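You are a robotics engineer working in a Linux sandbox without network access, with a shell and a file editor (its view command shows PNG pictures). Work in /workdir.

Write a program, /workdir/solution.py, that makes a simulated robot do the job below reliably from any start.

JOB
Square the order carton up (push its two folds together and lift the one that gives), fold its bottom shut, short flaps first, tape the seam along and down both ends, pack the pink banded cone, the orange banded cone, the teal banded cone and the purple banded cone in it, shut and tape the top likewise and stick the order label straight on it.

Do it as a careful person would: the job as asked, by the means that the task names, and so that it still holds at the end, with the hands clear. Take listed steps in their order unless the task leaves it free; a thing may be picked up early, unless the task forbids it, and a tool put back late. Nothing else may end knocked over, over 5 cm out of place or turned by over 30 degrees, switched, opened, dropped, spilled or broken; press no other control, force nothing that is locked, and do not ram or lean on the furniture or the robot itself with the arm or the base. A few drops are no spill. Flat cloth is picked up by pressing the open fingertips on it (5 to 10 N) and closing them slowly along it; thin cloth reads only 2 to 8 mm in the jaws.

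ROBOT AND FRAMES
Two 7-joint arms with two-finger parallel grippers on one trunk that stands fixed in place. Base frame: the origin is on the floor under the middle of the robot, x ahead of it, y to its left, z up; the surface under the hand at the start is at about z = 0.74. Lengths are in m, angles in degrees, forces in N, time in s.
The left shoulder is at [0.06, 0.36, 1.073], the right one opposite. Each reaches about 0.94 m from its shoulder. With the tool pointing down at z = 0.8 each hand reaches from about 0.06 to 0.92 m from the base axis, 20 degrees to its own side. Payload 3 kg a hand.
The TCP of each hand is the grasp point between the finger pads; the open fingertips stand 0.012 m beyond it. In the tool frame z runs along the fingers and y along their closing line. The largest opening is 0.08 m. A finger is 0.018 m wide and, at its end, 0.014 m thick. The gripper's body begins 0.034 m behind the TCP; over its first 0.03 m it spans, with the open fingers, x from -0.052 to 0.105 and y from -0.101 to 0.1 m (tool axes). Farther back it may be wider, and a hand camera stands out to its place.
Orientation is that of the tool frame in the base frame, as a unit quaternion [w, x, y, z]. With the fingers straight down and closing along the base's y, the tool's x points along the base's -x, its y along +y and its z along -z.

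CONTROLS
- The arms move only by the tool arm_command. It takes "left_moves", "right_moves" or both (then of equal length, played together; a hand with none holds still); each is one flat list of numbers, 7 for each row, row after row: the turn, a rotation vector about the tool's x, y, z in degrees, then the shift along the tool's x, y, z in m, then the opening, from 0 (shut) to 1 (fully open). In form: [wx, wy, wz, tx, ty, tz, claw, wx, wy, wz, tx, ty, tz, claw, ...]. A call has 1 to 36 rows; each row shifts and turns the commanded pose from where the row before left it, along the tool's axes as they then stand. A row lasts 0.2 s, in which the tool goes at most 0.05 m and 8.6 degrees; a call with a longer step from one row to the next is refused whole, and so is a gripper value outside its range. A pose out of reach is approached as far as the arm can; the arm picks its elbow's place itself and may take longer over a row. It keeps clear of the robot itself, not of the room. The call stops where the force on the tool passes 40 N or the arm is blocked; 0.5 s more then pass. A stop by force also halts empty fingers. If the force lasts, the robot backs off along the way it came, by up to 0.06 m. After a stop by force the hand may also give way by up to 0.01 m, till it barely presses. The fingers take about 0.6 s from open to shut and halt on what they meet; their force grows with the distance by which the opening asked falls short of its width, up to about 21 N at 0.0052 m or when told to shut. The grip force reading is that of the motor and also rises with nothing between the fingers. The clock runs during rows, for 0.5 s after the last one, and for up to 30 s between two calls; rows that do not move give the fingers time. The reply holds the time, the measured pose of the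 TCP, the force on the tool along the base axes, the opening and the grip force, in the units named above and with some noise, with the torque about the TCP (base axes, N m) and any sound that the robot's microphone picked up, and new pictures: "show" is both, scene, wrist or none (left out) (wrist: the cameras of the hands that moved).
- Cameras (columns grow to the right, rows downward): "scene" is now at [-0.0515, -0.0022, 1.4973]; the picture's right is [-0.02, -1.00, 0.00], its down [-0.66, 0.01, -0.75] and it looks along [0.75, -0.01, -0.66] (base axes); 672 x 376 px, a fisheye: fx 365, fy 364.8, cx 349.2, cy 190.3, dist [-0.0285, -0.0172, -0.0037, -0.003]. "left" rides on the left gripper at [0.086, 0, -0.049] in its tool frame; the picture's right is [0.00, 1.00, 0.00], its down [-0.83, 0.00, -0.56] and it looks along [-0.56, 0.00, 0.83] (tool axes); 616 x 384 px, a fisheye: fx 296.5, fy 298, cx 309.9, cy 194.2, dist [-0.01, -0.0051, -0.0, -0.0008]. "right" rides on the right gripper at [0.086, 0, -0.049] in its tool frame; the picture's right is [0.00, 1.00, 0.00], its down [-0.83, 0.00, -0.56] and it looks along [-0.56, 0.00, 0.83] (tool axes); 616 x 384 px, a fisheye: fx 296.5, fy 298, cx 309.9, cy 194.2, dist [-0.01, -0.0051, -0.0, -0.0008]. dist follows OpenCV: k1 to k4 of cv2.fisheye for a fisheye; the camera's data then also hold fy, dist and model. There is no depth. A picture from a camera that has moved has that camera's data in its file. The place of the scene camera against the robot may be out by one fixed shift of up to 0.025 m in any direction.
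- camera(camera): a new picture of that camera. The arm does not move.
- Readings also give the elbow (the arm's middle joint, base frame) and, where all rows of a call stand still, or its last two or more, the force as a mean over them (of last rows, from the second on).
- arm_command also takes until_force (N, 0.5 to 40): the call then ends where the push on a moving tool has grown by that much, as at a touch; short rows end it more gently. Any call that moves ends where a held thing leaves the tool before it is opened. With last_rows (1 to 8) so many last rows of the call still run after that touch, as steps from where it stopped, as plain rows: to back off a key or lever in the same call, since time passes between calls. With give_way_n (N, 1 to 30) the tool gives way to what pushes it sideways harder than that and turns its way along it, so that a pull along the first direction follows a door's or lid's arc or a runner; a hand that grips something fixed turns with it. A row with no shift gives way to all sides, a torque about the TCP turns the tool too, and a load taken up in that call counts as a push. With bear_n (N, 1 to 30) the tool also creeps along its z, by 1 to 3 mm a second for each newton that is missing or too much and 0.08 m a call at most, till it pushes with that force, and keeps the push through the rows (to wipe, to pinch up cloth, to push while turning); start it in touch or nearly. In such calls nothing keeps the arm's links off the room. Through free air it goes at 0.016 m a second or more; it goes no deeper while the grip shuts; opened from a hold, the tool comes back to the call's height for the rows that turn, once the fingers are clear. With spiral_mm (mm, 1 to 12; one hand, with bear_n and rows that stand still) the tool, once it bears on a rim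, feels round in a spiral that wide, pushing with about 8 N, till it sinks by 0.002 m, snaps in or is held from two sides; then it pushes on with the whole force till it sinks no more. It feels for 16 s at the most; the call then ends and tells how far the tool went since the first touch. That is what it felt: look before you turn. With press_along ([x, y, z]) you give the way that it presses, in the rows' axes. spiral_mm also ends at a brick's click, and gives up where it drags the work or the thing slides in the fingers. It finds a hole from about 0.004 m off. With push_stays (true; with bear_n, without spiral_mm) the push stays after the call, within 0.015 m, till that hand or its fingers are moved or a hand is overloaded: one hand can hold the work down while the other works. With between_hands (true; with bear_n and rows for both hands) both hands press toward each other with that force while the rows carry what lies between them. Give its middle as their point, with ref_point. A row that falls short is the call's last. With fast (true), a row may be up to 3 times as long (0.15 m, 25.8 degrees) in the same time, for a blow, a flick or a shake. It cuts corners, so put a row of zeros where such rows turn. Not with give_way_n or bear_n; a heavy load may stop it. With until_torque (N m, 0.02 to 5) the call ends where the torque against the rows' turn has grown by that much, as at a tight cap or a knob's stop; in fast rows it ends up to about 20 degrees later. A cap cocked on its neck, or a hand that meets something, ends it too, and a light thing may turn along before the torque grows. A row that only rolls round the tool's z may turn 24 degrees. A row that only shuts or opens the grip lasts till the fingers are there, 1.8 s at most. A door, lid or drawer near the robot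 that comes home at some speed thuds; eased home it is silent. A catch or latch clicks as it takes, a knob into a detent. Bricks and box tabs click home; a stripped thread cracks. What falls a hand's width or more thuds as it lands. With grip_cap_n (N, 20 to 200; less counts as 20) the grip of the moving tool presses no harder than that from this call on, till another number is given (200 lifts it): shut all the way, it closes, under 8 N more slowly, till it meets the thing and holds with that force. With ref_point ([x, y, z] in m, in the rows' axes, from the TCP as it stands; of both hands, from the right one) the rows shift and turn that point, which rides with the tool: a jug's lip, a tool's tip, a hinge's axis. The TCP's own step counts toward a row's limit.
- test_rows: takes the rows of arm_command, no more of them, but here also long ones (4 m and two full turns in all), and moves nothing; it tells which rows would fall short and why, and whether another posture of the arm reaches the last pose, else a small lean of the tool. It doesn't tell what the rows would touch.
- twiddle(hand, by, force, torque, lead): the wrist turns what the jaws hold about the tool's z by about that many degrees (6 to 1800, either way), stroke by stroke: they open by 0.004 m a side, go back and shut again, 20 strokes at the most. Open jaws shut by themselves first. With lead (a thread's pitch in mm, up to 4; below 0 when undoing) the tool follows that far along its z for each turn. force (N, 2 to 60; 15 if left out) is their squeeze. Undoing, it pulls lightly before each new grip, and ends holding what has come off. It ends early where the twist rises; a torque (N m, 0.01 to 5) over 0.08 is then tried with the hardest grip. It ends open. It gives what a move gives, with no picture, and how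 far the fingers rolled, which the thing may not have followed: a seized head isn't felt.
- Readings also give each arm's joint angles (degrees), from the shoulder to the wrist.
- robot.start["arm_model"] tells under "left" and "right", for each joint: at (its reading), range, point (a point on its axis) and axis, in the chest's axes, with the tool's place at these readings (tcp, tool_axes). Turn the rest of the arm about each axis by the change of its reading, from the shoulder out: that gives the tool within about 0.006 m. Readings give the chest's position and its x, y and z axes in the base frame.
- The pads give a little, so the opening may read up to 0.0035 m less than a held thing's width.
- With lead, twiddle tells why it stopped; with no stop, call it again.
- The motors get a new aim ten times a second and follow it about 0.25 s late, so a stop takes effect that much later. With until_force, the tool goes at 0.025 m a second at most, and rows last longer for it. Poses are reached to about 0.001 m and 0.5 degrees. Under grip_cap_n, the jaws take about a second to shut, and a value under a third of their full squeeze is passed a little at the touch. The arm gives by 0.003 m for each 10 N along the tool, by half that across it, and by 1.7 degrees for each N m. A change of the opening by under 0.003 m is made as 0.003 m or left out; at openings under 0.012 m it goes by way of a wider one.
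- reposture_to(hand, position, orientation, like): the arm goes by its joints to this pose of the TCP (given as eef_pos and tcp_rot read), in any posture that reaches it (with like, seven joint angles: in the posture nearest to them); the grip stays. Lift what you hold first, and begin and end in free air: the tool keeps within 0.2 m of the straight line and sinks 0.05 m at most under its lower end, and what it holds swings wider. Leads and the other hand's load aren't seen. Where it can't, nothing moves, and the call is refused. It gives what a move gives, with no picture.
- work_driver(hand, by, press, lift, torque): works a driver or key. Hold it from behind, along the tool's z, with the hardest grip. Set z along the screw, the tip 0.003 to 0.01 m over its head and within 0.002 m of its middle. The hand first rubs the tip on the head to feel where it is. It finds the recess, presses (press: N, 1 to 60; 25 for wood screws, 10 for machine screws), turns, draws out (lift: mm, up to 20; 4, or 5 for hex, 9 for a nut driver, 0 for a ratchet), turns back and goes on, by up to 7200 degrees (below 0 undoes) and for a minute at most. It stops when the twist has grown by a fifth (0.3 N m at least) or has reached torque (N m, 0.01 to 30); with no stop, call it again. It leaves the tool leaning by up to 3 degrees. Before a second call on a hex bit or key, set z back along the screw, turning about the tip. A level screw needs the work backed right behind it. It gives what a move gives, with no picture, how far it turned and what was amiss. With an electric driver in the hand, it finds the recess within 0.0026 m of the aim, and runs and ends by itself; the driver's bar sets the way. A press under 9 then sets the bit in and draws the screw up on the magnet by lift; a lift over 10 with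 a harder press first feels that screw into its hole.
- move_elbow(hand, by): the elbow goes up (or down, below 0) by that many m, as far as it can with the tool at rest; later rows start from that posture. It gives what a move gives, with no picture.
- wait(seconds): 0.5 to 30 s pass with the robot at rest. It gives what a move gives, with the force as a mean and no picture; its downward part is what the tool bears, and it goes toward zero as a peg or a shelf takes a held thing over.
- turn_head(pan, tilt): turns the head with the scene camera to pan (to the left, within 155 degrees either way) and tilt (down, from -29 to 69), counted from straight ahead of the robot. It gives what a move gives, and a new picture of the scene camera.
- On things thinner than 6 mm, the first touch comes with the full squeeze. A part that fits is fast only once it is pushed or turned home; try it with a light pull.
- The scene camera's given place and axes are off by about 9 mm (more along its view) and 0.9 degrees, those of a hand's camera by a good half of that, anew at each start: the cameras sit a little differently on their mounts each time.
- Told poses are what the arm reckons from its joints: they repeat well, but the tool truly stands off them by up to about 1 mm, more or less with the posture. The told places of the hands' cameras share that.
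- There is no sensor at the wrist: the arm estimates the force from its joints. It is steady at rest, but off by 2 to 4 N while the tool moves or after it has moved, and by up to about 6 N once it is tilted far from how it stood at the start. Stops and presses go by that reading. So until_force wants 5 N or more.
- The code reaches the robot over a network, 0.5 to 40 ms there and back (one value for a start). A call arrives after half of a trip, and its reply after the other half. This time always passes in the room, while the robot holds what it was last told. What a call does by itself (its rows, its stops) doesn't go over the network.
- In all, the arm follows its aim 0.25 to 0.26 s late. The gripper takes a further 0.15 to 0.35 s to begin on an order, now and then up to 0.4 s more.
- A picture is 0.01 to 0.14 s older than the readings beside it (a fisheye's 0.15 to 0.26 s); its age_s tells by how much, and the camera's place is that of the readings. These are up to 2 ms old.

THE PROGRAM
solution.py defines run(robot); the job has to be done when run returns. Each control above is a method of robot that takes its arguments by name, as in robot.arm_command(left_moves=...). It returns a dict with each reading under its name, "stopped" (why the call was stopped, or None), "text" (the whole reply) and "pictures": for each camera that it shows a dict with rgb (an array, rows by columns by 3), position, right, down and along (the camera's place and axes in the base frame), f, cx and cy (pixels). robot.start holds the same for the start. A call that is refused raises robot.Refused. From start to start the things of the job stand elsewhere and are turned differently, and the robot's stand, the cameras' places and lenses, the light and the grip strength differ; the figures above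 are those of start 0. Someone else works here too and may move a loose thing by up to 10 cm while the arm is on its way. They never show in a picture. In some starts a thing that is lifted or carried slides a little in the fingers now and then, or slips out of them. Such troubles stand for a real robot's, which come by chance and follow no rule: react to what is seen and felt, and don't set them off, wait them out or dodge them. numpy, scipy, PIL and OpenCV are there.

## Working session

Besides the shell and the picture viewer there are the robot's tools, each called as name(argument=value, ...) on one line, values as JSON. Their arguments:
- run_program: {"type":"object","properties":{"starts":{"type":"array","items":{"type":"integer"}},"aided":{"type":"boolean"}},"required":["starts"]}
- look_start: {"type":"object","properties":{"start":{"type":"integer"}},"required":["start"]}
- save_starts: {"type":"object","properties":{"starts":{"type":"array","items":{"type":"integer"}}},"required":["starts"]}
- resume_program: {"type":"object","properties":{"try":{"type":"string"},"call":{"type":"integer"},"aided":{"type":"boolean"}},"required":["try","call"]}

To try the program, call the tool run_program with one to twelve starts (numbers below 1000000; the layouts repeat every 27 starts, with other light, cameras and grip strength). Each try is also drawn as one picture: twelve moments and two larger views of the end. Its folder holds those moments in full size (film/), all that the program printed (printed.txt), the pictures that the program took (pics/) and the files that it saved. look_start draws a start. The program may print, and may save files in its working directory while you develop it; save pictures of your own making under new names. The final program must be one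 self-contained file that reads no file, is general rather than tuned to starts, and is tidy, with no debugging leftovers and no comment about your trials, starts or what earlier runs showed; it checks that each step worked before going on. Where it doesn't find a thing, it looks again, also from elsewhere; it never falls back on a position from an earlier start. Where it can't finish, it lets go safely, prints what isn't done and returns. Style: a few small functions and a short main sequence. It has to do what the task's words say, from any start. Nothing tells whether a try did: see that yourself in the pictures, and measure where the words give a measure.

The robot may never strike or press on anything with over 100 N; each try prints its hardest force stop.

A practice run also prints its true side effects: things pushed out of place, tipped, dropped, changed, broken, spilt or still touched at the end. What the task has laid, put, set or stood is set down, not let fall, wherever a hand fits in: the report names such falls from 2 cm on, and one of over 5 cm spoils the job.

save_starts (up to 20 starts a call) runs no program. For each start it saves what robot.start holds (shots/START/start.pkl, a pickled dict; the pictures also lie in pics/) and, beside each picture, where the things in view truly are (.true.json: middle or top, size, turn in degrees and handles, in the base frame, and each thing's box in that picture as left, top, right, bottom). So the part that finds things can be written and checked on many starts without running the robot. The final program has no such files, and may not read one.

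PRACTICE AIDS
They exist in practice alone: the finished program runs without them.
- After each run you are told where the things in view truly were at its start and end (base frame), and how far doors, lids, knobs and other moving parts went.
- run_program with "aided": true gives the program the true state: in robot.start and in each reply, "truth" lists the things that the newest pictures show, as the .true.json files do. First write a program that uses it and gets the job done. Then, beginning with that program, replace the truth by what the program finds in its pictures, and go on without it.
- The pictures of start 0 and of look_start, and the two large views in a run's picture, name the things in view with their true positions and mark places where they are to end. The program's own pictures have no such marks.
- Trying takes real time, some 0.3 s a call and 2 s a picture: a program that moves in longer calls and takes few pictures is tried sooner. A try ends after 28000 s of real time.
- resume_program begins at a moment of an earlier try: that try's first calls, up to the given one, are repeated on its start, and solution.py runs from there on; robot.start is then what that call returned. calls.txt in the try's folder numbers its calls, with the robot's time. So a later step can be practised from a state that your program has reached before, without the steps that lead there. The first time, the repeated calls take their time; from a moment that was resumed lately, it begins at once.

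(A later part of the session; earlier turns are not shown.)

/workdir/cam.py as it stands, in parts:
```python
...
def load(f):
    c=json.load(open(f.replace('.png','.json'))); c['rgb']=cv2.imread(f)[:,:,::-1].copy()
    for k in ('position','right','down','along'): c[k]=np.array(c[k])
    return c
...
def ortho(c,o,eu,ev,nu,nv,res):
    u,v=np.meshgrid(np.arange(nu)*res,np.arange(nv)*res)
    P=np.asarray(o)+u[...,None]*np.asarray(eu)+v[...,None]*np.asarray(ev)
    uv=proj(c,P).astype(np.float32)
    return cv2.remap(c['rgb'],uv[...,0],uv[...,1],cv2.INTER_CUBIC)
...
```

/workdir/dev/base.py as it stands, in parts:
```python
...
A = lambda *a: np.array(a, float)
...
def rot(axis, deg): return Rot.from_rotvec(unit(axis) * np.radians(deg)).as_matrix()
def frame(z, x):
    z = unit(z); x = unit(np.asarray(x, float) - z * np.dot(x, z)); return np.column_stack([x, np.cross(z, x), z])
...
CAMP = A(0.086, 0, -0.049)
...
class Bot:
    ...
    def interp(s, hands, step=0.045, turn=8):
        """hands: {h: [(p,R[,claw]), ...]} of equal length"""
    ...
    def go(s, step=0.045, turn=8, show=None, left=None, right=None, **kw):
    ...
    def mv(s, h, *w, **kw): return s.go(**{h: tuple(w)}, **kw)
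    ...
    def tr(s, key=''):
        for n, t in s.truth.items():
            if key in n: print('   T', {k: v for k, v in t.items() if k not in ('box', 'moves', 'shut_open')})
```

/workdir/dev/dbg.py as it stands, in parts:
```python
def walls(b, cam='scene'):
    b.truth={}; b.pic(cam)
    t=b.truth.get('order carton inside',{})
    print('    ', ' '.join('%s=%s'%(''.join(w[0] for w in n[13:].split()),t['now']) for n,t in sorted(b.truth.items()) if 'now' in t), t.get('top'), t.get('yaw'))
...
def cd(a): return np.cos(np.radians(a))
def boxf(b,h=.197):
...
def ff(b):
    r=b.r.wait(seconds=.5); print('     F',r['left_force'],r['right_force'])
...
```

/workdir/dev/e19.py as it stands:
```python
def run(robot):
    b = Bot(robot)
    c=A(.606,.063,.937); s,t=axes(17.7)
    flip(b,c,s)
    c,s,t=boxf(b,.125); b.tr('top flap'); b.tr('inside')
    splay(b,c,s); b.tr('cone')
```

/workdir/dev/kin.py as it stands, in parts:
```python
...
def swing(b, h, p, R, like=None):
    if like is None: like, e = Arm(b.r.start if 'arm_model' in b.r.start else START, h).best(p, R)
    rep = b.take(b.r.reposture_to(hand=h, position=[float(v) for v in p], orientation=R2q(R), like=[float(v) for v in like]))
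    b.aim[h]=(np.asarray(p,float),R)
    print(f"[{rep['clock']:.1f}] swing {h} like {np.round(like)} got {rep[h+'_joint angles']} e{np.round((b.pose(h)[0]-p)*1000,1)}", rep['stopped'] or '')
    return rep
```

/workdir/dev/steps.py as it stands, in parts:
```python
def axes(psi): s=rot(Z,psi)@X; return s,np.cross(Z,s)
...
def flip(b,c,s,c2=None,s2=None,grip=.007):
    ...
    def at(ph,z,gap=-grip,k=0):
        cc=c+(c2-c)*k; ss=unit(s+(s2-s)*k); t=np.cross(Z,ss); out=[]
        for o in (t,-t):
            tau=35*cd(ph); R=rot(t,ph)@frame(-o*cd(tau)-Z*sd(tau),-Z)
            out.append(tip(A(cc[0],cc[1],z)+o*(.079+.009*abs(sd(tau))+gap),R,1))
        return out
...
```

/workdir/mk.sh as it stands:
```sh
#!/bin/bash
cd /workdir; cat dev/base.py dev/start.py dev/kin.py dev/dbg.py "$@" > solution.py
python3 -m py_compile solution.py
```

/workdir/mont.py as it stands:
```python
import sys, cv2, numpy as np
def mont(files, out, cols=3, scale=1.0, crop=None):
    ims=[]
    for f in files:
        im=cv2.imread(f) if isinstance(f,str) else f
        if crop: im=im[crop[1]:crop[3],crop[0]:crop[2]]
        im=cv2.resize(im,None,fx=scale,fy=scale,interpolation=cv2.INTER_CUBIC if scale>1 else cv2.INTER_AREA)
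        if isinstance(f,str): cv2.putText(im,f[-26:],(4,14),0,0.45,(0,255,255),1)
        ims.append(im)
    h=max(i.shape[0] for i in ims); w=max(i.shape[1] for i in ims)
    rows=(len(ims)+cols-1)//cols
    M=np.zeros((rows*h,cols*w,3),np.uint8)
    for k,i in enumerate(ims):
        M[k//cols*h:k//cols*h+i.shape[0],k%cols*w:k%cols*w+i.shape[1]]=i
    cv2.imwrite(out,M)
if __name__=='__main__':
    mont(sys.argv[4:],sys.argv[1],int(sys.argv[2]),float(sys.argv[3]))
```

resume_program(try="032_start16", call=214, aided=true)

```text
start 16: the program ran to its end; ended at 309 s after 36 calls; force stops 0; side effects: none; picture: runs/033_start16/film.png
truly, at the start (base frame, m): pink banded cone middle [0.682, -0.276, 0.787], turned -107.0 degrees; order carton inside top [0.6, 0.175, 0.818], turned -90.0 degrees; orange banded cone middle [0.563, -0.308, 0.787], turned 139.0 degrees; teal banded cone middle [0.482, -0.264, 0.787], turned 120.0 degrees; purple banded cone middle [0.495, -0.177, 0.787], turned -10.0 degrees; order label middle [0.765, -0.175, 0.815], turned -90.0 degrees; order carton left wall middle [0.655, 0.205, 0.748], turned to 2.0 degrees (shut 90.0, open 0.0); order carton left bottom flap middle [0.56, 0.205, 0.748], turned to 0.0 degrees (shut 90.0, open 0.0); order carton front bottom flap middle [0.556, 0.175, 0.742], turned to 0.0 degrees (shut 90.0, open 0.0); order carton back wall middle [0.655, 0.025, 0.751], turned to 178.0 degrees (shut 90.0, open 0.0); order carton back bottom flap middle [0.556, 0.025, 0.751], turned to 0.0 degrees (shut 90.0, open 0.0); order carton left top flap middle [0.75, 0.205, 0.748], turned to 0.0 degrees (shut 90.0, open 0.0); order carton front top flap middle [0.754, 0.175, 0.742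], turned to 0.0 degrees (shut 90.0, open 0.0); order carton right wall middle [0.655, -0.005, 0.744], turned to 2.0 degrees (shut 90.0, open 0.0); order carton right bottom flap middle [0.56, -0.005, 0.744], turned to -0.0 degrees (shut 90.0, open 0.0); order carton back top flap middle [0.754, 0.025, 0.751], turned to 0.0 degrees (shut 90.0, open 0.0)
truly, at the end (base frame, m): order carton middle [0.583, 0.137, 0.876], turned -162.0 degrees; pink banded cone middle [0.682, -0.276, 0.787], turned -107.0 degrees; order carton inside top [0.606, 0.064, 0.931], turned -162.0 degrees; orange banded cone middle [0.563, -0.308, 0.787], turned 139.0 degrees; teal banded cone middle [0.482, -0.264, 0.787], turned 120.0 degrees; purple banded cone middle [0.495, -0.177, 0.787], turned -10.0 degrees; order label middle [0.765, -0.175, 0.815], turned -90.0 degrees; order carton back wall middle [0.629, -0.009, 0.876], turned to 90.2 degrees (shut 90.0, open 0.0); order carton back bottom flap middle [0.618, 0.027, 0.937], turned to 90.2 degrees (shut 90.0, open 0.0); order carton front bottom flap middle [0.595, 0.101, 0.937], turned to 90.2 degrees (shut 90.0, open 0.0); order carton back top flap middle [0.629, -0.009, 0.778], turned to 0.7 degrees (shut 90.0, open 0.0); order carton front top flap middle [0.583, 0.137, 0.778], turned to 0.6 degrees (shut 90.0, open 0.0); order carton right bottom flap middle [0.541, 0.043, 0.933], turned to 89.9 degrees (shut 90.0, open 0.0); order carton right wall middle [0.504, 0.032, 0.876], turned to 89.8 degrees (shut 90.0, open 0.0); order carton left wall middle [0.708, 0.097, 0.876], turned to 89.8 degrees (shut 90.0, open 0.0); order carton right top flap middle [0.505, 0.032, 0.782], turned to 0.8 degrees (shut 90.0, open 0.0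)
truly, parts that move: order carton left wall turns from 90 (shut) to 0 (open) degrees: 2 at the start, 2 to 89.8 on the way, 89.8 at the end; order carton left bottom flap turns from 90 (shut) to 0 (open) degrees: 0 at the start, 0 to 0 on the way, 0 at the end; order carton front bottom flap turns from 90 (shut) to 0 (open) degrees: 0 at the start, 0 to 90.3 on the way, 90.2 at the end; order carton back wall turns from 90 (shut) to 0 (open) degrees: 178 at the start, 90.2 to 178 on the way, 90.2 at the end; order carton back bottom flap turns from 90 (shut) to 0 (open) degrees: 0 at the start, 0 to 90.3 on the way, 90.2 at the end; order carton left top flap turns from 90 (shut) to 0 (open) degrees: 0 at the start, -1 to 0 on the way, -0.9 at the end; order carton front top flap turns from 90 (shut) to 0 (open) degrees: 0 at the start, 0 to 1.2 on the way, 0.6 at the end; order carton right wall turns from 90 (shut) to 0 (open) degrees: 2 at the start, 2 to 89.8 on the way, 89.8 at the end
 g0.0  
LIFT 0 1 [('front bottom flap', [0.596, 0.101, 0.956]), ('back bottom flap', [0.619, 0.027, 0.956])]
[293.9] l p[0.5804 0.1503 0.8897] e[-0.1  7.3 -0.3] a0.3 F[ 0.4 13.3  4.2] o0.08 g0.1  
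[293.9] r p[ 0.6347 -0.0237  0.8885] e[ 3.2 -6.7 -1.5] a0.1 F[ -7.9 -11.7  -2.8] o0.08 g0.1  
[295.0] l p[0.5737 0.1645 0.8898] e[-0.1  0.5 -0.2] a0.3 F[3.4 0.5 0.4] o0.08 g0.1  
[295.0] r p[ 0.6377 -0.0372  0.8888] e[-0.5  0.8 -1.2] a0.2 F[-10.1   1.7  -4.8] o0.08 g0.0  
[296.6] l p[0.573  0.1676 0.896 ] e[ 0.1  0.8 -0.9] a0.3 F[ 2.8 -1.  -0.6] o0.0401 g0.0  
[296.6] r p[ 0.6389 -0.0411  0.8953] e[-0.2 -0.3 -1.6] a0.3 F[-7.7 -1.  -2.4] o0.0401 g0.1  
[298.1] l p[0.5788 0.1524 0.8958] e[-0.8  6.5 -1.1] a0.5 F[-1.7 11.   0.4] o0.0401 g0.1  
[298.1] r p[ 0.6356 -0.0268  0.8957] e[ 3.2 -6.9 -1.2] a0.5 F[ -3.1 -11.2  -2.8] o0.0401 g0.1  
[299.4] l p[0.5797 0.1524 0.9164] e[ 0.1  6.5 -0.5] a0.6 F[ 0.  12.   1.3] o0.0401 g0.0  
[299.4] r p[ 0.6362 -0.0266  0.916 ] e[ 3.8 -6.7 -0.9] a0.6 F[ -2.1 -12.6  -1.4] o0.0401 g0.1  
LIFT 35 0.5 [('front bottom flap', [0.594, 0.1, 0.937]), ('back bottom flap', [0.618, 0.026, 0.937])]
[300.8] l p[0.5793 0.1523 0.8958] e[-0.3  6.4 -1.1] a0.5 F[-0.7 12.  -0.2] o0.0401 g0.0  
[300.8] r p[ 0.6355 -0.0268  0.8961] e[ 3.1 -6.9 -0.8] a0.5 F[ -2.1 -11.8  -0.3] o0.0401 g0.1  
[301.9] l p[0.5728 0.1675 0.897 ] e[-0.1  0.7  0.1] a0.3 F[ 3.1 -0.4  0.8] o0.0401 g0.1  
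[301.9] r p[ 0.6388 -0.041   0.8958] e[-0.3 -0.2 -1.1] a0.3 F[-5.8  1.  -0.7] o0.0401 g0.1  
[303.2] l p[0.573  0.1676 0.8968] e[ 0.1  0.8 -0.1] a0.3 F[ 3.3 -0.4  0.3] o0.0 g23.9  
[303.2] r p[ 0.639  -0.0406  0.8959] e[-0.1  0.2 -1. ] a0.4 F[-5.8  0.7 -1.1] o0.0 g23.5  
[304.8] l p[0.5797 0.1523 0.8957] e[ 0.1  6.4 -1.2] a0.6 F[-0.3 11.2  1.3] o0.0 g23.5  
[304.8] r p[ 0.6361 -0.0268  0.8959] e[ 3.7 -6.9 -1. ] a0.7 F[ -3.2 -11.8  -1.9] o0.0 g23.2  
[306.1] l p[0.58   0.1524 0.9163] e[ 0.4  6.5 -0.6] a0.6 F[-0.3 11.1  0.3] o0.0 g23.2  
[306.1] r p[ 0.6358 -0.0269  0.915 ] e[ 3.4 -7.  -1.9] a0.7 F[ -2.3 -11.4  -3.1] o0.0 g23.4  
LIFT 35 0 [('front bottom flap', [0.595, 0.1, 0.937]), ('back bottom flap', [0.618, 0.026, 0.937])]
[307.4] l p[0.5791 0.1524 0.8957] e[-0.5  6.5 -1.2] a0.6 F[-1.6 11.6  0.5] o0.0 g23.7  
[307.4] r p[ 0.6355 -0.0267  0.8959] e[ 3.1 -6.8 -1. ] a0.7 F[ -2.  -10.7  -1.9] o0.0 g22.9  
[308.6] l p[0.5727 0.167  0.896 ] e[-0.2  0.2 -0.9] a0.3 F[ 2.4 -1.2  0.6] o0.0 g23.5  
[308.6] r p[ 0.6382 -0.0407  0.8953] e[-0.9  0.1 -1.6] a0.3 F[-6.4 -1.2 -1.9] o0.0 g23.1
```

```bash
cd /workdir; grep -B2 LIFT runs/033_start16/printed.txt | cut -c1-150
```

```text
[273.7] l p[0.5793 0.1524 0.9162] e[-0.3  6.5 -0.7] a0.3 F[-1.  12.   0.1] o0.08 g0.1  
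[273.7] r p[ 0.6356 -0.0267  0.9155] e[ 3.2 -6.8 -1.4] a0.5 F[ -3.4 -10.3  -2.9] o0.08 g0.1  
LIFT 35 1 [('front bottom flap', [0.594, 0.1, 0.937]), ('back bottom flap', [0.617, 0.026, 0.937])]
--
[279.8] l p[0.5798 0.1525 0.9161] e[ 0.2  6.6 -0.8] a0.3 F[-1.1 10.6  0.4] o0.08 g0.0  
[279.8] r p[ 0.6353 -0.0268  0.9155] e[ 2.9 -6.9 -1.4] a0.5 F[-3.2 -9.8 -1.9] o0.08 g0.0  
LIFT 35 1 [('front bottom flap', [0.594, 0.1, 0.937]), ('back bottom flap', [0.617, 0.027, 0.937])]
--
[286.2] l p[0.5795 0.1515 0.9115] e[-0.4  6.6 -1.6] a0.2 F[ 0.3 12.9 -1. ] o0.08 g0.0  
[286.2] r p[ 0.6348 -0.0257  0.9108] e[ 2.7 -6.8 -2.3] a0.3 F[ -5.1 -11.8  -3.9] o0.08 g0.1  
LIFT 15 1 [('front bottom flap', [0.595, 0.101, 0.956]), ('back bottom flap', [0.619, 0.027, 0.956])]
--
[292.5] l p[0.5806 0.1503 0.9082] e[ 0.1  7.3 -1.8] a0.5 F[-1.2 12.4 -0.5] o0.08 g0.1  
[292.5] r p[ 0.6349 -0.0239  0.9072] e[ 3.4 -6.9 -2.8] a0.2 F[ -5.9 -10.8  -5.9] o0.08 g0.0  
LIFT 0 1 [('front bottom flap', [0.596, 0.101, 0.956]), ('back bottom flap', [0.619, 0.027, 0.956])]
--
[299.4] l p[0.5797 0.1524 0.9164] e[ 0.1  6.5 -0.5] a0.6 F[ 0.  12.   1.3] o0.0401 g0.0  
[299.4] r p[ 0.6362 -0.0266  0.916 ] e[ 3.8 -6.7 -0.9] a0.6 F[ -2.1 -12.6  -1.4] o0.0401 g0.1  
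LIFT 35 0.5 [('front bottom flap', [0.594, 0.1, 0.937]), ('back bottom flap', [0.618, 0.026, 0.937])]
--
[306.1] l p[0.58   0.1524 0.9163] e[ 0.4  6.5 -0.6] a0.6 F[-0.3 11.1  0.3] o0.0 g23.2  
[306.1] r p[ 0.6358 -0.0269  0.915 ] e[ 3.4 -7.  -1.9] a0.7 F[ -2.3 -11.4  -3.1] o0.0 g23.4  
LIFT 35 0 [('front bottom flap', [0.595, 0.1, 0.937]), ('back bottom flap', [0.618, 0.026, 0.937])]
```

```bash
cd /workdir; python3 - <<'E'
s=open('dev/steps.py').read()
s=s.replace("tau=35*cd(ph);","tau=np.interp(ph,(0,40,120,180),(15,0,0,-35));")
open('dev/steps.py','w').write(s)
s=open('dev/e19.py').read()
s=s.replace("    c,s,t=boxf(b,.125)","    assert b.truth['order carton back top flap']['centre'][2]>.89\n    c,s,t=boxf(b,.125)")
open('dev/e19.py','w').write(s)
E
./mk.sh dev/steps.py dev/e19.py
```

```text
(no output)
```

resume_program(try="031_start16", call=211, aided=true)

```text
start 16: the program ran to its end; ended at 322 s after 40 calls; force stops 1, the hardest at 40 N; side effects: none; picture: runs/034_start16/film.png
truly, at the start (base frame, m): pink banded cone middle [0.682, -0.276, 0.787], turned -107.0 degrees; order carton inside top [0.6, 0.175, 0.818], turned -90.0 degrees; orange banded cone middle [0.563, -0.308, 0.787], turned 139.0 degrees; teal banded cone middle [0.482, -0.264, 0.787], turned 120.0 degrees; purple banded cone middle [0.495, -0.177, 0.787], turned -10.0 degrees; order label middle [0.765, -0.175, 0.815], turned -90.0 degrees; order carton left wall middle [0.655, 0.205, 0.748], turned to 2.0 degrees (shut 90.0, open 0.0); order carton left bottom flap middle [0.56, 0.205, 0.748], turned to 0.0 degrees (shut 90.0, open 0.0); order carton front bottom flap middle [0.556, 0.175, 0.742], turned to 0.0 degrees (shut 90.0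, open 0.0); order carton back wall middle [0.655, 0.025, 0.751], turned to 178.0 degrees (shut 90.0, open 0.0); order carton back bottom flap middle [0.556, 0.025, 0.751], turned to 0.0 degrees (shut 90.0, open 0.0); order carton left top flap middle [0.75, 0.205, 0.748], turned to 0.0 degrees (shut 90.0, open 0.0); order carton front top flap middle [0.754, 0.175, 0.742], turned to 0.0 degrees (shut 90.0, open 0.0); order carton right wall middle [0.655, -0.005, 0.744], turned to 2.0 degrees (shut 90.0, open 0.0); order carton right bottom flap middle [0.56, -0.005, 0.744], turned to -0.0 degrees (shut 90.0, open 0.0); order carton back top flap middle [0.754, 0.025, 0.751], turned to 0.0 degrees (shut 90.0, open 0.0)
truly, at the end (base frame, m): order carton middle [0.572, 0.134, 0.802], turned 18.0 degrees; pink banded cone middle [0.682, -0.276, 0.787], turned -107.0 degrees; order carton inside top [0.595, 0.061, 0.748], turned 18.0 degrees; orange banded cone middle [0.563, -0.308, 0.787], turned 139.0 degrees; teal banded cone middle [0.482, -0.264, 0.787], turned 120.0 degrees; purple banded cone middle [0.495, -0.177, 0.787], turned -10.0 degrees; order label middle [0.765, -0.175, 0.815], turned -90.0 degrees; order carton left top flap middle [0.465, 0.019, 0.882], turned to -52.4 degrees (shut 90.0, open 0.0); order carton right top flap middle [0.726, 0.102, 0.883], turned to -52.1 degrees (shut 90.0, open 0.0); order carton left wall middle [0.494, 0.028, 0.802], turned to 89.8 degrees (shut 90.0, open 0.0); order carton right wall middle [0.697, 0.093, 0.802], turned to 89.8 degrees (shut 90.0, open 0.0); order carton front top flap middle [0.563, 0.163, 0.886], turned to -53.1 degrees (shut 90.0, open 0.0); order carton back top flap middle [0.628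, -0.042, 0.886], turned to -53.0 degrees (shut 90.0, open 0.0); order carton back wall middle [0.619, -0.013, 0.802], turned to 90.2 degrees (shut 90.0, open 0.0); leaflet middle [1.004, 0.1, 0.873], turned -90.0 degrees; order carton left bottom flap middle [0.53, 0.04, 0.746], turned to 89.9 degrees (shut 90.0, open 0.0)
truly, parts that move: order carton left wall turns from 90 (shut) to 0 (open) degrees: 2 at the start, 2 to 89.8 on the way, 89.8 at the end; order carton left bottom flap turns from 90 (shut) to 0 (open) degrees: 0 at the start, 0 to 90 on the way, 89.9 at the end; order carton front bottom flap turns from 90 (shut) to 0 (open) degrees: 0 at the start, 0 to 90.3 on the way, 90.2 at the end; order carton back wall turns from 90 (shut) to 0 (open) degrees: 178 at the start, 90.2 to 178 on the way, 90.2 at the end; order carton back bottom flap turns from 90 (shut) to 0 (open) degrees: 0 at the start, 0 to 90.3 on the way, 90.1 at the end; order carton left top flap turns from 90 (shut) to 0 (open) degrees: 0 at the start, -100 to 0 on the way, -52.4 at the end; order carton front top flap turns from 90 (shut) to 0 (open) degrees: 0 at the start, -101.6 to 6.7 on the way, -53.1 at the end; order carton right wall turns from 90 (shut) to 0 (open) degrees: 2 at the start, 2 to 89.8 on the way, 89.8 at the end
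[ 0.6173 -0.0015  0.9352] e[-0.1  0.3  0.6] a0.2 F[-2.6  0.   0.5] o0.08 g0.0  
[305.3] l p[0.5563 0.1908 0.8657] e[0.5 0.2 2.2] a0.2 F[ 1.3 -3.5  4.7] o0.08 g0.1  
[305.3] r p[ 0.6396 -0.0699  0.866 ] e[ 0.4 -0.3  2.5] a0.2 F[-1.8 -0.6  3. ] o0.08 g0.1  
     F [3.0, -1.5, 4.3] [-2.0, -0.1, 2.8]
     bbf=90.2 btf=-101.3 bw=90.2 fbf=90.2 ftf=-101.6 ltf=-0.8 lw=89.8 rbf=89.9 rtf=0.7 rw=89.8 None None
[308.9] l p[0.5635 0.167  1.0295] e[ 0.2 -0.2  0.8] a0.1 F[ 1.8 -1.2  0.4] o0.08 g0.0  
[308.9] r p[ 0.6314 -0.0463  1.0294] e[-0.3 -0.1  0.7] a0.2 F[-0.8  0.9 -0.8] o0.08 g0.0  
     bbf=90.1 btf=-53.1 bw=90.2 fbf=90.2 ftf=-53.3 ltf=-0.8 lw=89.8 rbf=89.9 rtf=0.7 rw=89.8 None None
[310.1] l p[0.5328 0.263  1.0289] e[-0.   0.5  0.2] a0.3 F[ 0.5 -1.5  1.6] o0.08 g0.2  
[310.1] r p[ 0.6624 -0.1414  1.0292] e[0.2 0.1 0.5] a0.2 F[-1.7  0.5 -0.3] o0.08 g0.0  
[312.7] swing left like [ 22.  38.   0.  73.   3.  73. -72.] got [21.1, 38.1, 0.8, 73.1, 2.8, 72.8, -71.4] e[ 0.4  0.  -0.2] 
[314.9] swing right like [ 45.   6.   0. 123.  -3.  46. -41.] got [39.2, 6.4, 5.5, 123.2, -4.1, 46.1, -40.4] e[ 0.2  0.2 -0.2] 
[316.4] l p[0.7268 0.0846 0.928 ] e[ 0.2 -0.4  0.9] a0.0 F[ 0.3 -0.6  1.4] o0.08 g0.1  
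[316.4] r p[0.4684 0.0361 0.9277] e[0.  0.1 0.6] a0.2 F[-1.1 -0.1  0.4] o0.08 g0.0  
[318.6] l p[0.8017 0.109  0.8596] e[0.2 0.1 2. ] a0.2 F[ 0.5 -1.6  4.9] o0.08 g0.0  
[318.6] r p[0.3933 0.013  0.8596] e[-0.2  0.9  2. ] a0.5 F[-1.1 -0.3  3.6] o0.08 g0.0  
     F [-0.2, -1.5, 5.0] [-1.0, -0.3, 3.9]
     btf=-53.0 bw=90.2 fbf=90.2 ftf=-53.1 ltf=-100.0 lw=89.8 rbf=89.9 rtf=-99.1 rw=89.8 None None
[322.2] l p[0.7782 0.1011 1.0202] e[ 0.2 -0.3 -0.6] a0.0 F[-0.8 -0.4  0.1] o0.08 g0.1  
[322.2] r p[0.4176 0.0195 1.021 ] e[ 0.6 -0.1  0.2] a0.1 F[-1.2  0.3 -0.3] o0.08 g0.0  
     btf=-53.0 bw=90.2 ftf=-53.1 ltf=-52.4 lw=89.8 rbf=89.9 rtf=-52.1 rw=89.8 [0.595, 0.061, 0.748] 18.0
   T {'name': 'pink banded cone', 'centre': [0.682, -0.276, 0.787], 'size': [0.046, 0.044, 0.095], 'yaw': -107.0, 'tilt': 0, 'foot_top_z': [0.74, 0.835]}
   T {'name': 'orange banded cone', 'centre': [0.563, -0.308, 0.787], 'size': [0.046, 0.044, 0.095], 'yaw': 139.0, 'tilt': 0, 'foot_top_z': [0.74, 0.835]}
   T {'name': 'teal banded cone', 'centre': [0.482, -0.264, 0.787], 'size': [0.046, 0.044, 0.095], 'yaw': 120.0, 'tilt': 0, 'foot_top_z': [0.74, 0.835]}
   T {'name': 'purple banded cone', 'centre': [0.495, -0.177, 0.787], 'size': [0.046, 0.044, 0.095], 'yaw': -10.0, 'tilt': 0, 'foot_top_z': [0.74, 0.835]}
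```

```bash
cd /workdir; grep -v '^\[' runs/034_start16/printed.txt | cut -c1-170 | head -24;  python3 mont.py v/a.png 3 0.7 runs/034_start16/film/0[3-9]*.png runs/034_start16/film/1*.png
```

```text
     F [-0.5, 11.5, 1.7] [-4.5, -11.6, -2.6]
     bbf=90.3 btf=0.8 bw=90.2 fbf=90.3 ftf=0.7 lw=89.8 rbf=90.1 rtf=0.9 rw=89.8 [0.608, 0.064, 0.931] -162.0
     F [-0.6, 10.7, -1.4] [-4.1, -11.6, -2.3]
     bbf=90.3 btf=0.8 bw=90.2 fbf=90.3 ftf=0.7 lw=89.8 rbf=90.0 rtf=0.9 rw=89.8 [0.607, 0.064, 0.966] -162.0
     F [0.1, 13.1, -1.0] [-6.7, -11.0, -5.2]
     bbf=90.3 btf=0.8 bw=90.2 fbf=90.3 ftf=0.7 lbf=90.0 lw=89.8 rbf=90.0 rw=89.8 [0.643, 0.074, 0.98] -78.0
     F [1.1, 2.1, 1.9] [-6.8, -1.7, 0.0]
     bbf=90.2 btf=6.4 bw=90.2 fbf=90.3 ftf=6.7 ltf=-0.8 lw=89.8 rbf=90.0 rtf=0.7 rw=89.8 None None
     F [-1.0, 11.2, 1.1] [-3.4, -11.8, -2.2]
     bbf=90.2 btf=1.2 bw=90.2 fbf=90.3 ftf=1.1 ltf=-0.8 lw=89.8 rbf=90.0 rtf=0.7 rw=89.8 None None
     bbf=90.2 btf=1.2 bw=90.2 fbf=90.3 ftf=1.1 ltf=-0.8 lw=89.8 rtf=0.7 rw=89.8 None None
     bbf=90.2 btf=1.2 bw=90.2 fbf=90.3 ftf=1.1 ltf=-0.8 lw=89.8 rtf=0.7 rw=89.8 None None
     box [0.5975 0.0605 0.865 ] 17.8
   T {'name': 'order carton back top flap', 'centre': [0.621, -0.011, 0.901], 'handles': [[0.621, -0.011, 0.931]], 'axis': [-0.95, -0.3, 0.0], 'pivot': [0.621, -0.012, 0.
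   T {'name': 'order carton front top flap', 'centre': [0.574, 0.133, 0.901], 'handles': [[0.574, 0.133, 0.931]], 'axis': [0.95, 0.3, 0.0], 'pivot': [0.574, 0.134, 0.863]
   T {'name': 'order carton right top flap', 'centre': [0.699, 0.093, 0.897], 'handles': [[0.698, 0.093, 0.927]], 'axis': [0.31, -0.95, 0.0], 'pivot': [0.699, 0.094, 0.85
   T {'name': 'order carton left top flap', 'centre': [0.495, 0.028, 0.897], 'handles': [[0.495, 0.028, 0.927]], 'axis': [-0.31, 0.95, 0.0], 'pivot': [0.496, 0.028, 0.859
     F [3.0, -1.5, 4.3] [-2.0, -0.1, 2.8]
     bbf=90.2 btf=-101.3 bw=90.2 fbf=90.2 ftf=-101.6 ltf=-0.8 lw=89.8 rbf=89.9 rtf=0.7 rw=89.8 None None
     bbf=90.1 btf=-53.1 bw=90.2 fbf=90.2 ftf=-53.3 ltf=-0.8 lw=89.8 rbf=89.9 rtf=0.7 rw=89.8 None None
     F [-0.2, -1.5, 5.0] [-1.0, -0.3, 3.9]
     btf=-53.0 bw=90.2 fbf=90.2 ftf=-53.1 ltf=-100.0 lw=89.8 rbf=89.9 rtf=-99.1 rw=89.8 None None
     btf=-53.0 bw=90.2 ftf=-53.1 ltf=-52.4 lw=89.8 rbf=89.9 rtf=-52.1 rw=89.8 [0.595, 0.061, 0.748] 18.0
   T {'name': 'pink banded cone', 'centre': [0.682, -0.276, 0.787], 'size': [0.046, 0.044, 0.095], 'yaw': -107.0, 'tilt': 0, 'foot_top_z': [0.74, 0.835]}
```

View /workdir/v/a.png

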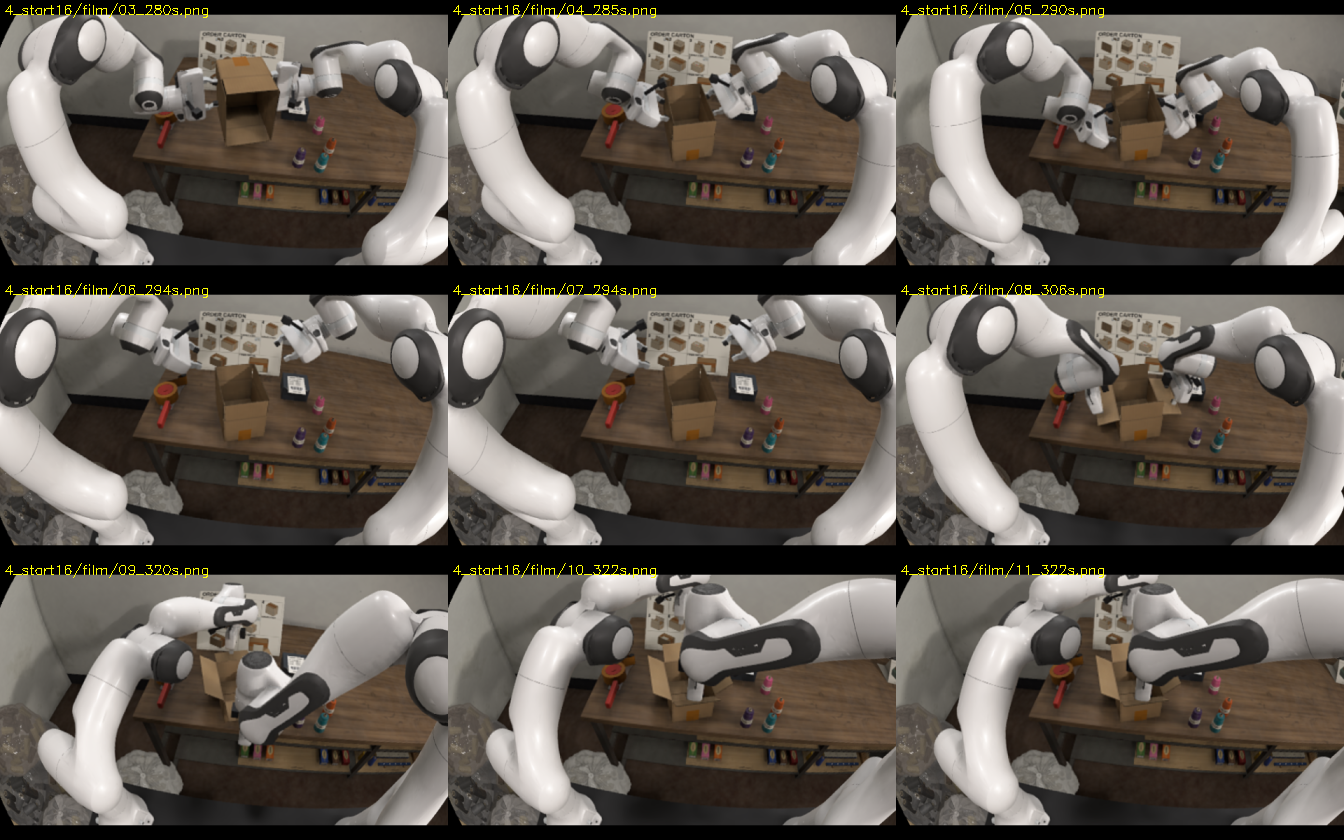

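```bash
cd /workdir; sed -n 11,32p runs/034_start16/printed.txt | cut -c1-220; tail -3 runs/034_start16/calls.txt
cat > /tmp/lay.py <<'E'
import pickle,numpy as np,cv2
T=pickle.load(open('/workdir/truth0.pkl','rb'))
print(type(T), list(T[0]) if isinstance(T[0],dict) else T[0][:2])
for k,v in T[0].items(): print(k,{a:b for a,b in v.items() if a not in('box','moves','shut_open')})
E
python3 /tmp/lay.py | cut -c1-260
```

```text
     F [-0.6, 10.7, -1.4] [-4.1, -11.6, -2.3]
     bbf=90.3 btf=0.8 bw=90.2 fbf=90.3 ftf=0.7 lw=89.8 rbf=90.0 rtf=0.9 rw=89.8 [0.607, 0.064, 0.966] -162.0
[279.0] l p[0.5808 0.1491 0.9796] e[ 0.3  6.1 -0.4] a0.1 F[ 0.  12.6 -0.9] o0.08 g0.2  
[279.0] r p[ 0.6356 -0.0249  0.9806] e[ 4.1 -7.9  0.6] a0.7 F[ -7.2 -10.9  -4.5] o0.08 g0.1  
     F [0.1, 13.1, -1.0] [-6.7, -11.0, -5.2]
     bbf=90.3 btf=0.8 bw=90.2 fbf=90.3 ftf=0.7 lbf=90.0 lw=89.8 rbf=90.0 rw=89.8 [0.643, 0.074, 0.98] -78.0
[283.8] l p[0.5801 0.1479 0.9075] e[0.5 2.  0.6] a0.2 F[0.9 1.8 1.9] o0.08 g0.0  
[283.8] r p[ 0.6338 -0.0217  0.9079] e[ 1.4 -1.8  1. ] a0.1 F[-6.6 -1.9 -0.1] o0.08 g0.1  
     F [1.1, 2.1, 1.9] [-6.8, -1.7, 0.0]
     bbf=90.2 btf=6.4 bw=90.2 fbf=90.3 ftf=6.7 ltf=-0.8 lw=89.8 rbf=90.0 rtf=0.7 rw=89.8 None None
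[286.2] l p[0.5796 0.1519 0.8618] e[ 0.   6.  44.9] a0.2 F[ 2.9  0.  -0.1] o0.08 g0.0 stopped in row 4 (left hand): the force on the tool passed its limit at 40 N (the readings are from after the  
[286.2] r p[ 0.6368 -0.0274  0.8623] e[ 4.4 -7.5 45.4] a0.3 F[-5.6  0.3 -2.3] o0.08 g0.0 stopped in row 4 (left hand): the force on the tool passed its limit at 40 N (the readings are from after the  
[289.3] l p[0.5797 0.1516 0.8004] e[0.1 5.7 0.5] a0.4 F[-1.  11.3  1. ] o0.08 g0.1  
[289.3] r p[ 0.6361 -0.0273  0.8006] e[ 3.7 -7.4  0.7] a0.5 F[ -3.5 -12.   -2.3] o0.08 g0.0  
     F [-1.0, 11.2, 1.1] [-3.4, -11.8, -2.2]
     bbf=90.2 btf=1.2 bw=90.2 fbf=90.3 ftf=1.1 ltf=-0.8 lw=89.8 rbf=90.0 rtf=0.7 rw=89.8 None None
[292.1] l p[0.5718 0.1714 0.801 ] e[ 0.5 -0.2  1.1] a0.2 F[ 2.7 -0.1  0.4] o0.08 g0.1  
[292.1] r p[ 0.641  -0.0454  0.8003] e[0.3 0.2 0.4] a0.3 F[-8.  -0.1 -2.6] o0.08 g0.0  
[293.8] l p[0.5622 0.2002 1.0574] e[-0.   0.   0.5] a0.5 F[ 1.9 -0.3  0.2] o0.08 g0.1  
[293.8] r p[ 0.6494 -0.0745  1.0568] e[-0.4 -0.3 -0.1] a0.5 F[-6.9 -0.5 -3.6] o0.08 g0.1  
     bbf=90.2 btf=1.2 bw=90.2 fbf=90.3 ftf=1.1 ltf=-0.8 lw=89.8 rtf=0.7 rw=89.8 None None
     bbf=90.2 btf=1.2 bw=90.2 fbf=90.3 ftf=1.1 ltf=-0.8 lw=89.8 rtf=0.7 rw=89.8 None None
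249 319.6 s camera
250 322.2 s arm_command
251 322.2 s camera
<class 'dict'> ['pink banded cone', 'order carton inside', 'orange banded cone', 'teal banded cone', 'purple banded cone', 'order label', 'label feeder', 'order carton left bottom flap', 'order carton left wall', 'red tape gun', 'order carton front bottom flap
pink banded cone {'name': 'pink banded cone', 'centre': [0.464, -0.086, 0.787], 'size': [0.046, 0.044, 0.095], 'yaw': -110.0, 'tilt': 0, 'foot_top_z': [0.74, 0.835]}
order carton inside {'name': 'order carton inside', 'top': [0.523, 0.246, 0.818], 'size': [0.198, 0.138], 'yaw': -102.0}
orange banded cone {'name': 'orange banded cone', 'centre': [0.514, -0.206, 0.787], 'size': [0.046, 0.044, 0.095], 'yaw': 45.0, 'tilt': 0, 'foot_top_z': [0.74, 0.835]}
teal banded cone {'name': 'teal banded cone', 'centre': [0.559, -0.075, 0.787], 'size': [0.046, 0.044, 0.095], 'yaw': 72.0, 'tilt': 0, 'foot_top_z': [0.74, 0.835]}
purple banded cone {'name': 'purple banded cone', 'centre': [0.384, -0.12, 0.787], 'size': [0.046, 0.044, 0.095], 'yaw': 94.0, 'tilt': 0, 'foot_top_z': [0.74, 0.835]}
order label {'name': 'order label', 'centre': [0.684, -0.153, 0.815], 'size': [0.076, 0.114, 0.0], 'yaw': -90.0, 'tilt': 0, 'foot_top_z': [0.814, 0.816]}
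label feeder {'name': 'label feeder', 'centre': [0.71, -0.153, 0.777], 'size': [0.12, 0.118, 0.075], 'yaw': -90.0, 'tilt': 0, 'foot_top_z': [0.74, 0.815]}
order carton left bottom flap {'name': 'order carton left bottom flap', 'centre': [0.49, 0.284, 0.748], 'handles': [[0.456, 0.267, 0.749]], 'axis': [-0.21, -0.98, 0.03], 'pivot': [0.528, 0.276, 0.748], 'now': 0.0}
order carton left wall {'name': 'order carton left wall', 'centre': [0.583, 0.264, 0.748], 'axis': [-0.98, 0.21, 0.0], 'pivot': [0.567, 0.191, 0.749], 'now': 2.0}
red tape gun {'name': 'red tape gun', 'centre': [0.549, 0.434, 0.769], 'size': [0.307, 0.125, 0.058], 'yaw': 1.0, 'tilt': 0, 'foot_top_z': [0.74, 0.798], 'handles': [[0.456, 0.416, 0.769]]}
order carton front bottom flap {'name': 'order carton front bottom flap', 'centre': [0.48, 0.255, 0.742], 'handles': [[0.458, 0.295, 0.742]], 'axis': [0.21, 0.98, 0.0], 'pivot': [0.518, 0.247, 0.742], 'now': 0.0}
order carton left top flap {'name': 'order carton left top flap', 'centre': [0.676, 0.244, 0.748], 'handles': [[0.705, 0.238, 0.748]], 'axis': [0.21, 0.98, -0.03], 'pivot': [0.639, 0.252, 0.748], 'now': 0.0}
order carton front top flap {'name': 'order carton front top flap', 'centre': [0.673, 0.214, 0.742], 'handles': [[0.703, 0.208, 0.742]], 'axis': [-0.21, -0.98, 0.0], 'pivot': [0.636, 0.222, 0.742], 'now': 0.0}
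order carton back wall {'name': 'order carton back wall', 'centre': [0.545, 0.088, 0.751], 'axis': [-0.98, 0.21, 0.0], 'pivot': [0.523, -0.015, 0.749], 'now': 178.0}
order carton back bottom flap {'name': 'order carton back bottom flap', 'centre': [0.449, 0.109, 0.751], 'handles': [[0.412, 0.082, 0.751]], 'axis': [-0.21, -0.98, 0.0], 'pivot': [0.486, 0.101, 0.751], 'now': 0.0}
order carton right bottom flap {'name': 'order carton right bottom flap', 'centre': [0.446, 0.079, 0.744], 'handles': [[0.422, 0.108, 0.744]], 'axis': [0.21, 0.98, -0.03], 'pivot': [0.484, 0.071, 0.744], 'now': -0.0}
```

```bash
cd /workdir; cat > /tmp/lay.py <<'E'
import sys; sys.path.append('/workdir')
from cam import *
import pickle
T=pickle.load(open('/workdir/truth0.pkl','rb'))
ims=[]
for k in range(27):
    c=load('/workdir/shots/%d/pics/000_scene.png'%k)
    res=.0052
    im=np.ascontiguousarray(ortho(c,(1.1,.62,.74),(0,-1,0),(-1,0,0),245,165,res)[:,:,::-1])
    im=cv2.convertScaleAbs(im,alpha=1.3)
    px=lambda p:(int((.62-p[1])/res),int((1.1-p[0])/res))
    for n,t in T[k].items():
        if 'cone' in n: cv2.circle(im,px(t['centre']),4,(255,255,255),1)
        elif n in('label feeder','red tape gun','leaflet') or 'size' in t and 'carton' not in n and 'label' not in n:
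            a=np.radians(t['yaw']); u=np.array([np.cos(a),np.sin(a)]); v=np.array([-u[1],u[0]]); p=np.array(t['centre'][:2])
            cv2.polylines(im,[np.array([px(p+u*i*t['size'][0]/2+v*j*t['size'][1]/2) for i,j in((1,1),(1,-1),(-1,-1),(-1,1))])],True,(0,255,255),1)
    cv2.drawMarker(im,px((.6,.05)),(0,255,0),0,8); cv2.putText(im,str(k),(2,14),0,.5,(0,255,0),1)
    ims.append(im)
ims+= [ims[0]*0]*3
cv2.imwrite('/workdir/v/a.png',np.vstack([np.hstack(ims[i*5:i*5+5]) for i in range(6)]))
E
python3 /tmp/lay.py
```

```text
(no output)
```

View /workdir/v/a.png

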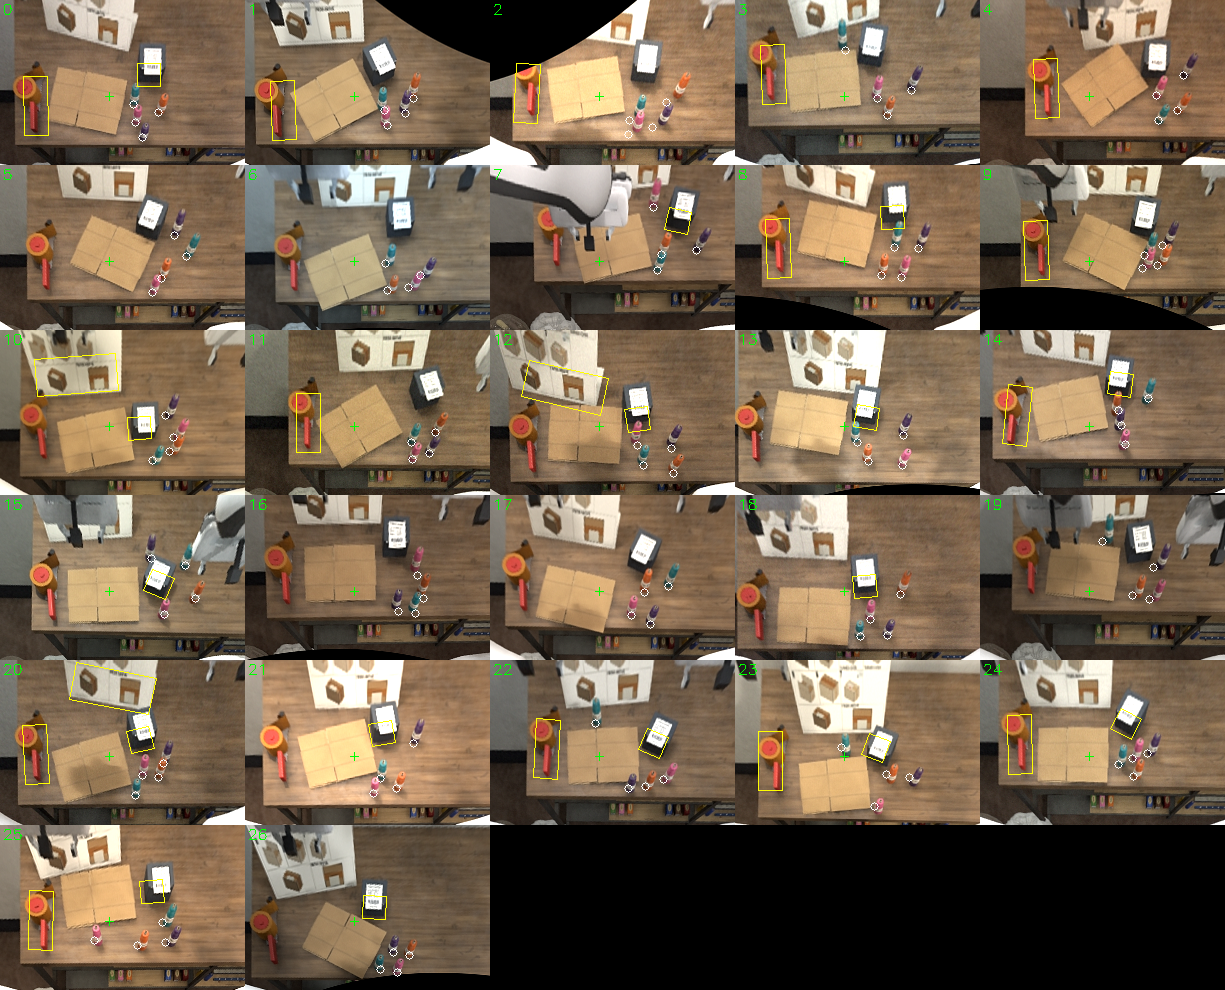

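```bash
cd /workdir; cat > /tmp/lay2.py <<'E'
import pickle,numpy as np,json,glob
for k in range(27):
    T={}
    for f in glob.glob('/workdir/shots/%d/pics/*.true.json'%k):
        d=json.load(open(f)); d=d if isinstance(d,list) else d.get('things',d)
        for t in d: T[t['name']]=t
    g=lambda n,a: T[n][a] if n in T else None
    print(k,'C',g('order carton inside','top'),g('order carton inside','yaw'),'Lf',g('leaflet','centre'),g('leaflet','size'),g('leaflet','yaw'),'Lab',g('order label','centre'),g('order label','yaw'),[n for n in T if not any(w in n for w in('carton','cone','label','leaflet','red tape'))] or '')
E
python3 /tmp/lay2.py | cut -c1-200
```

```text
0 C [0.523, 0.246, 0.818] -102.0 Lf None None None Lab [0.684, -0.153, 0.815] -90.0 
1 C [0.47, 0.175, 0.818] -63.0 Lf None None None Lab [0.674, -0.103, 0.815] -64.0 
2 C [0.525, 0.224, 0.818] -82.0 Lf None None None Lab [0.659, -0.127, 0.815] -96.0 
3 C [0.597, 0.216, 0.818] -86.0 Lf None None None Lab [0.767, -0.092, 0.815] -101.0 
4 C [0.559, 0.003, 0.818] -55.0 Lf None None None Lab [0.716, -0.272, 0.815] -93.0 
5 C [0.605, 0.129, 0.818] -115.0 Lf None None None Lab [0.737, -0.144, 0.815] -112.0 
6 C [0.459, 0.168, 0.819] -70.0 Lf None None None Lab [0.743, -0.155, 0.815] -86.0 
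7 C [0.584, 0.044, 0.818] -77.0 Lf None None None Lab [0.783, -0.354, 0.815] -102.0 
8 C [0.676, 0.176, 0.819] -104.0 Lf None None None Lab [0.801, -0.2, 0.815] -86.0 
9 C [0.614, 0.083, 0.818] -116.0 Lf None None None Lab [0.739, -0.197, 0.815] -101.0 
10 C [0.455, 0.2, 0.818] -79.0 Lf [0.865, 0.222, 0.873] [0.42, 0.193, 0.265] -86.0 Lab [0.564, -0.107, 0.815] -87.0 
11 C [0.495, 0.058, 0.819] -60.0 Lf None None None Lab [0.713, -0.316, 0.815] -71.0 
12 C [0.473, 0.18, 0.818] -94.0 Lf [0.799, 0.23, 0.873] [0.42, 0.193, 0.265] -103.0 Lab [0.609, -0.153, 0.815] -82.0 
13 C [0.549, 0.302, 0.818] -100.0 Lf None None None Lab [0.619, -0.06, 0.815] -99.0 
14 C [0.63, 0.201, 0.818] -79.0 Lf None None None Lab [0.793, -0.107, 0.815] -99.0 
15 C [0.516, 0.137, 0.818] -88.0 Lf None None None Lab [0.612, -0.196, 0.815] -113.0 
16 C [0.6, 0.175, 0.818] -90.0 Lf None None None Lab [0.765, -0.175, 0.815] -90.0 
17 C [0.498, 0.253, 0.818] -103.0 Lf None None None Lab [0.711, -0.159, 0.815] -115.0 
18 C [0.402, 0.271, 0.818] -93.0 Lf None None None Lab [0.599, -0.057, 0.815] -85.0 
19 C [0.646, 0.192, 0.818] -97.0 Lf None None None Lab [0.77, -0.173, 0.815] -81.0 
20 C [0.454, 0.202, 0.818] -76.0 Lf [0.95, 0.033, 0.873] [0.42, 0.193, 0.265] -101.0 Lab [0.658, -0.116, 0.815] -76.0 
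21 C [0.528, 0.203, 0.819] -77.0 Lf None None None Lab [0.693, -0.098, 0.815] -80.0 
22 C [0.538, 0.113, 0.818] -88.0 Lf None None None Lab [0.642, -0.22, 0.815] -114.0 
23 C [0.404, 0.194, 0.818] -84.0 Lf None None None Lab [0.618, -0.103, 0.815] -112.0 
24 C [0.54, 0.222, 0.818] -91.0 Lf None None None Lab [0.743, -0.128, 0.815] -118.0 
25 C [0.664, 0.194, 0.819] -83.0 Lf None None None Lab [0.728, -0.172, 0.815] -86.0 
26 C [0.473, 0.186, 0.818] -118.0 Lf None None None Lab [0.644, -0.053, 0.815] -93.0 
```

```bash
cd /workdir; cat >> dev/steps.py <<'E'
def pack(b,c,s,name,ds,dt):
    t=np.cross(Z,s); p=np.array(b.truth[name]['centre']); p[2]=.826
    R=rot(s,-(5-dt*333))@frame(-Z,-t)
    swing(b,'right',p+Z*.17,R); b.mv('right',p+Z*.06,R,.5,show='wrist'); b.mv('right',p,R,step=.02); b.mv('right',None,None,0)
    Q=rot(t,-7*np.sign(ds)); g=A(c[0],c[1],.748)+s*ds+t*dt+Q@Z*.086
    b.go(right=[(p+Z*.2,R),(g+Z*.2,Q@R)],show='wrist'); b.mv('right',g+Z*.03); b.mv('right',g,step=.005); ff(b); walls(b)
    b.mv('right',None,None,.4); b.mv('right',g+Z*.15,show='wrist'); walls(b); b.tr(name)
E
cat > dev/e21.py <<'E'
def run(robot):
    b = Bot(robot)
    c=A(.595,.061,.863); s,t=axes(17.8)
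    b.go(left=(A(.6,.4,1.1),),right=(A(.5,-.15,1.05),)); walls(b)
    T=dict(b.truth)
    for n,ds,dt in (('purple',.02,.048),('teal',-.02,.016),('orange',.02,-.016),('pink',-.02,-.048)):
        b.truth=dict(T); pack(b,c,s,n+' banded cone',ds,dt)
    b.mv('right',A(.5,-.25,1.1)); walls(b); b.tr('cone')
E
./mk.sh dev/steps.py dev/e21.py; python3 -c "
exec(open('dev/base.py').read())
R=rot(X,-20)@frame(-Z,-Y); print(R@CAMP)"
```

```text
[ 0.     -0.0641  0.0755]
```

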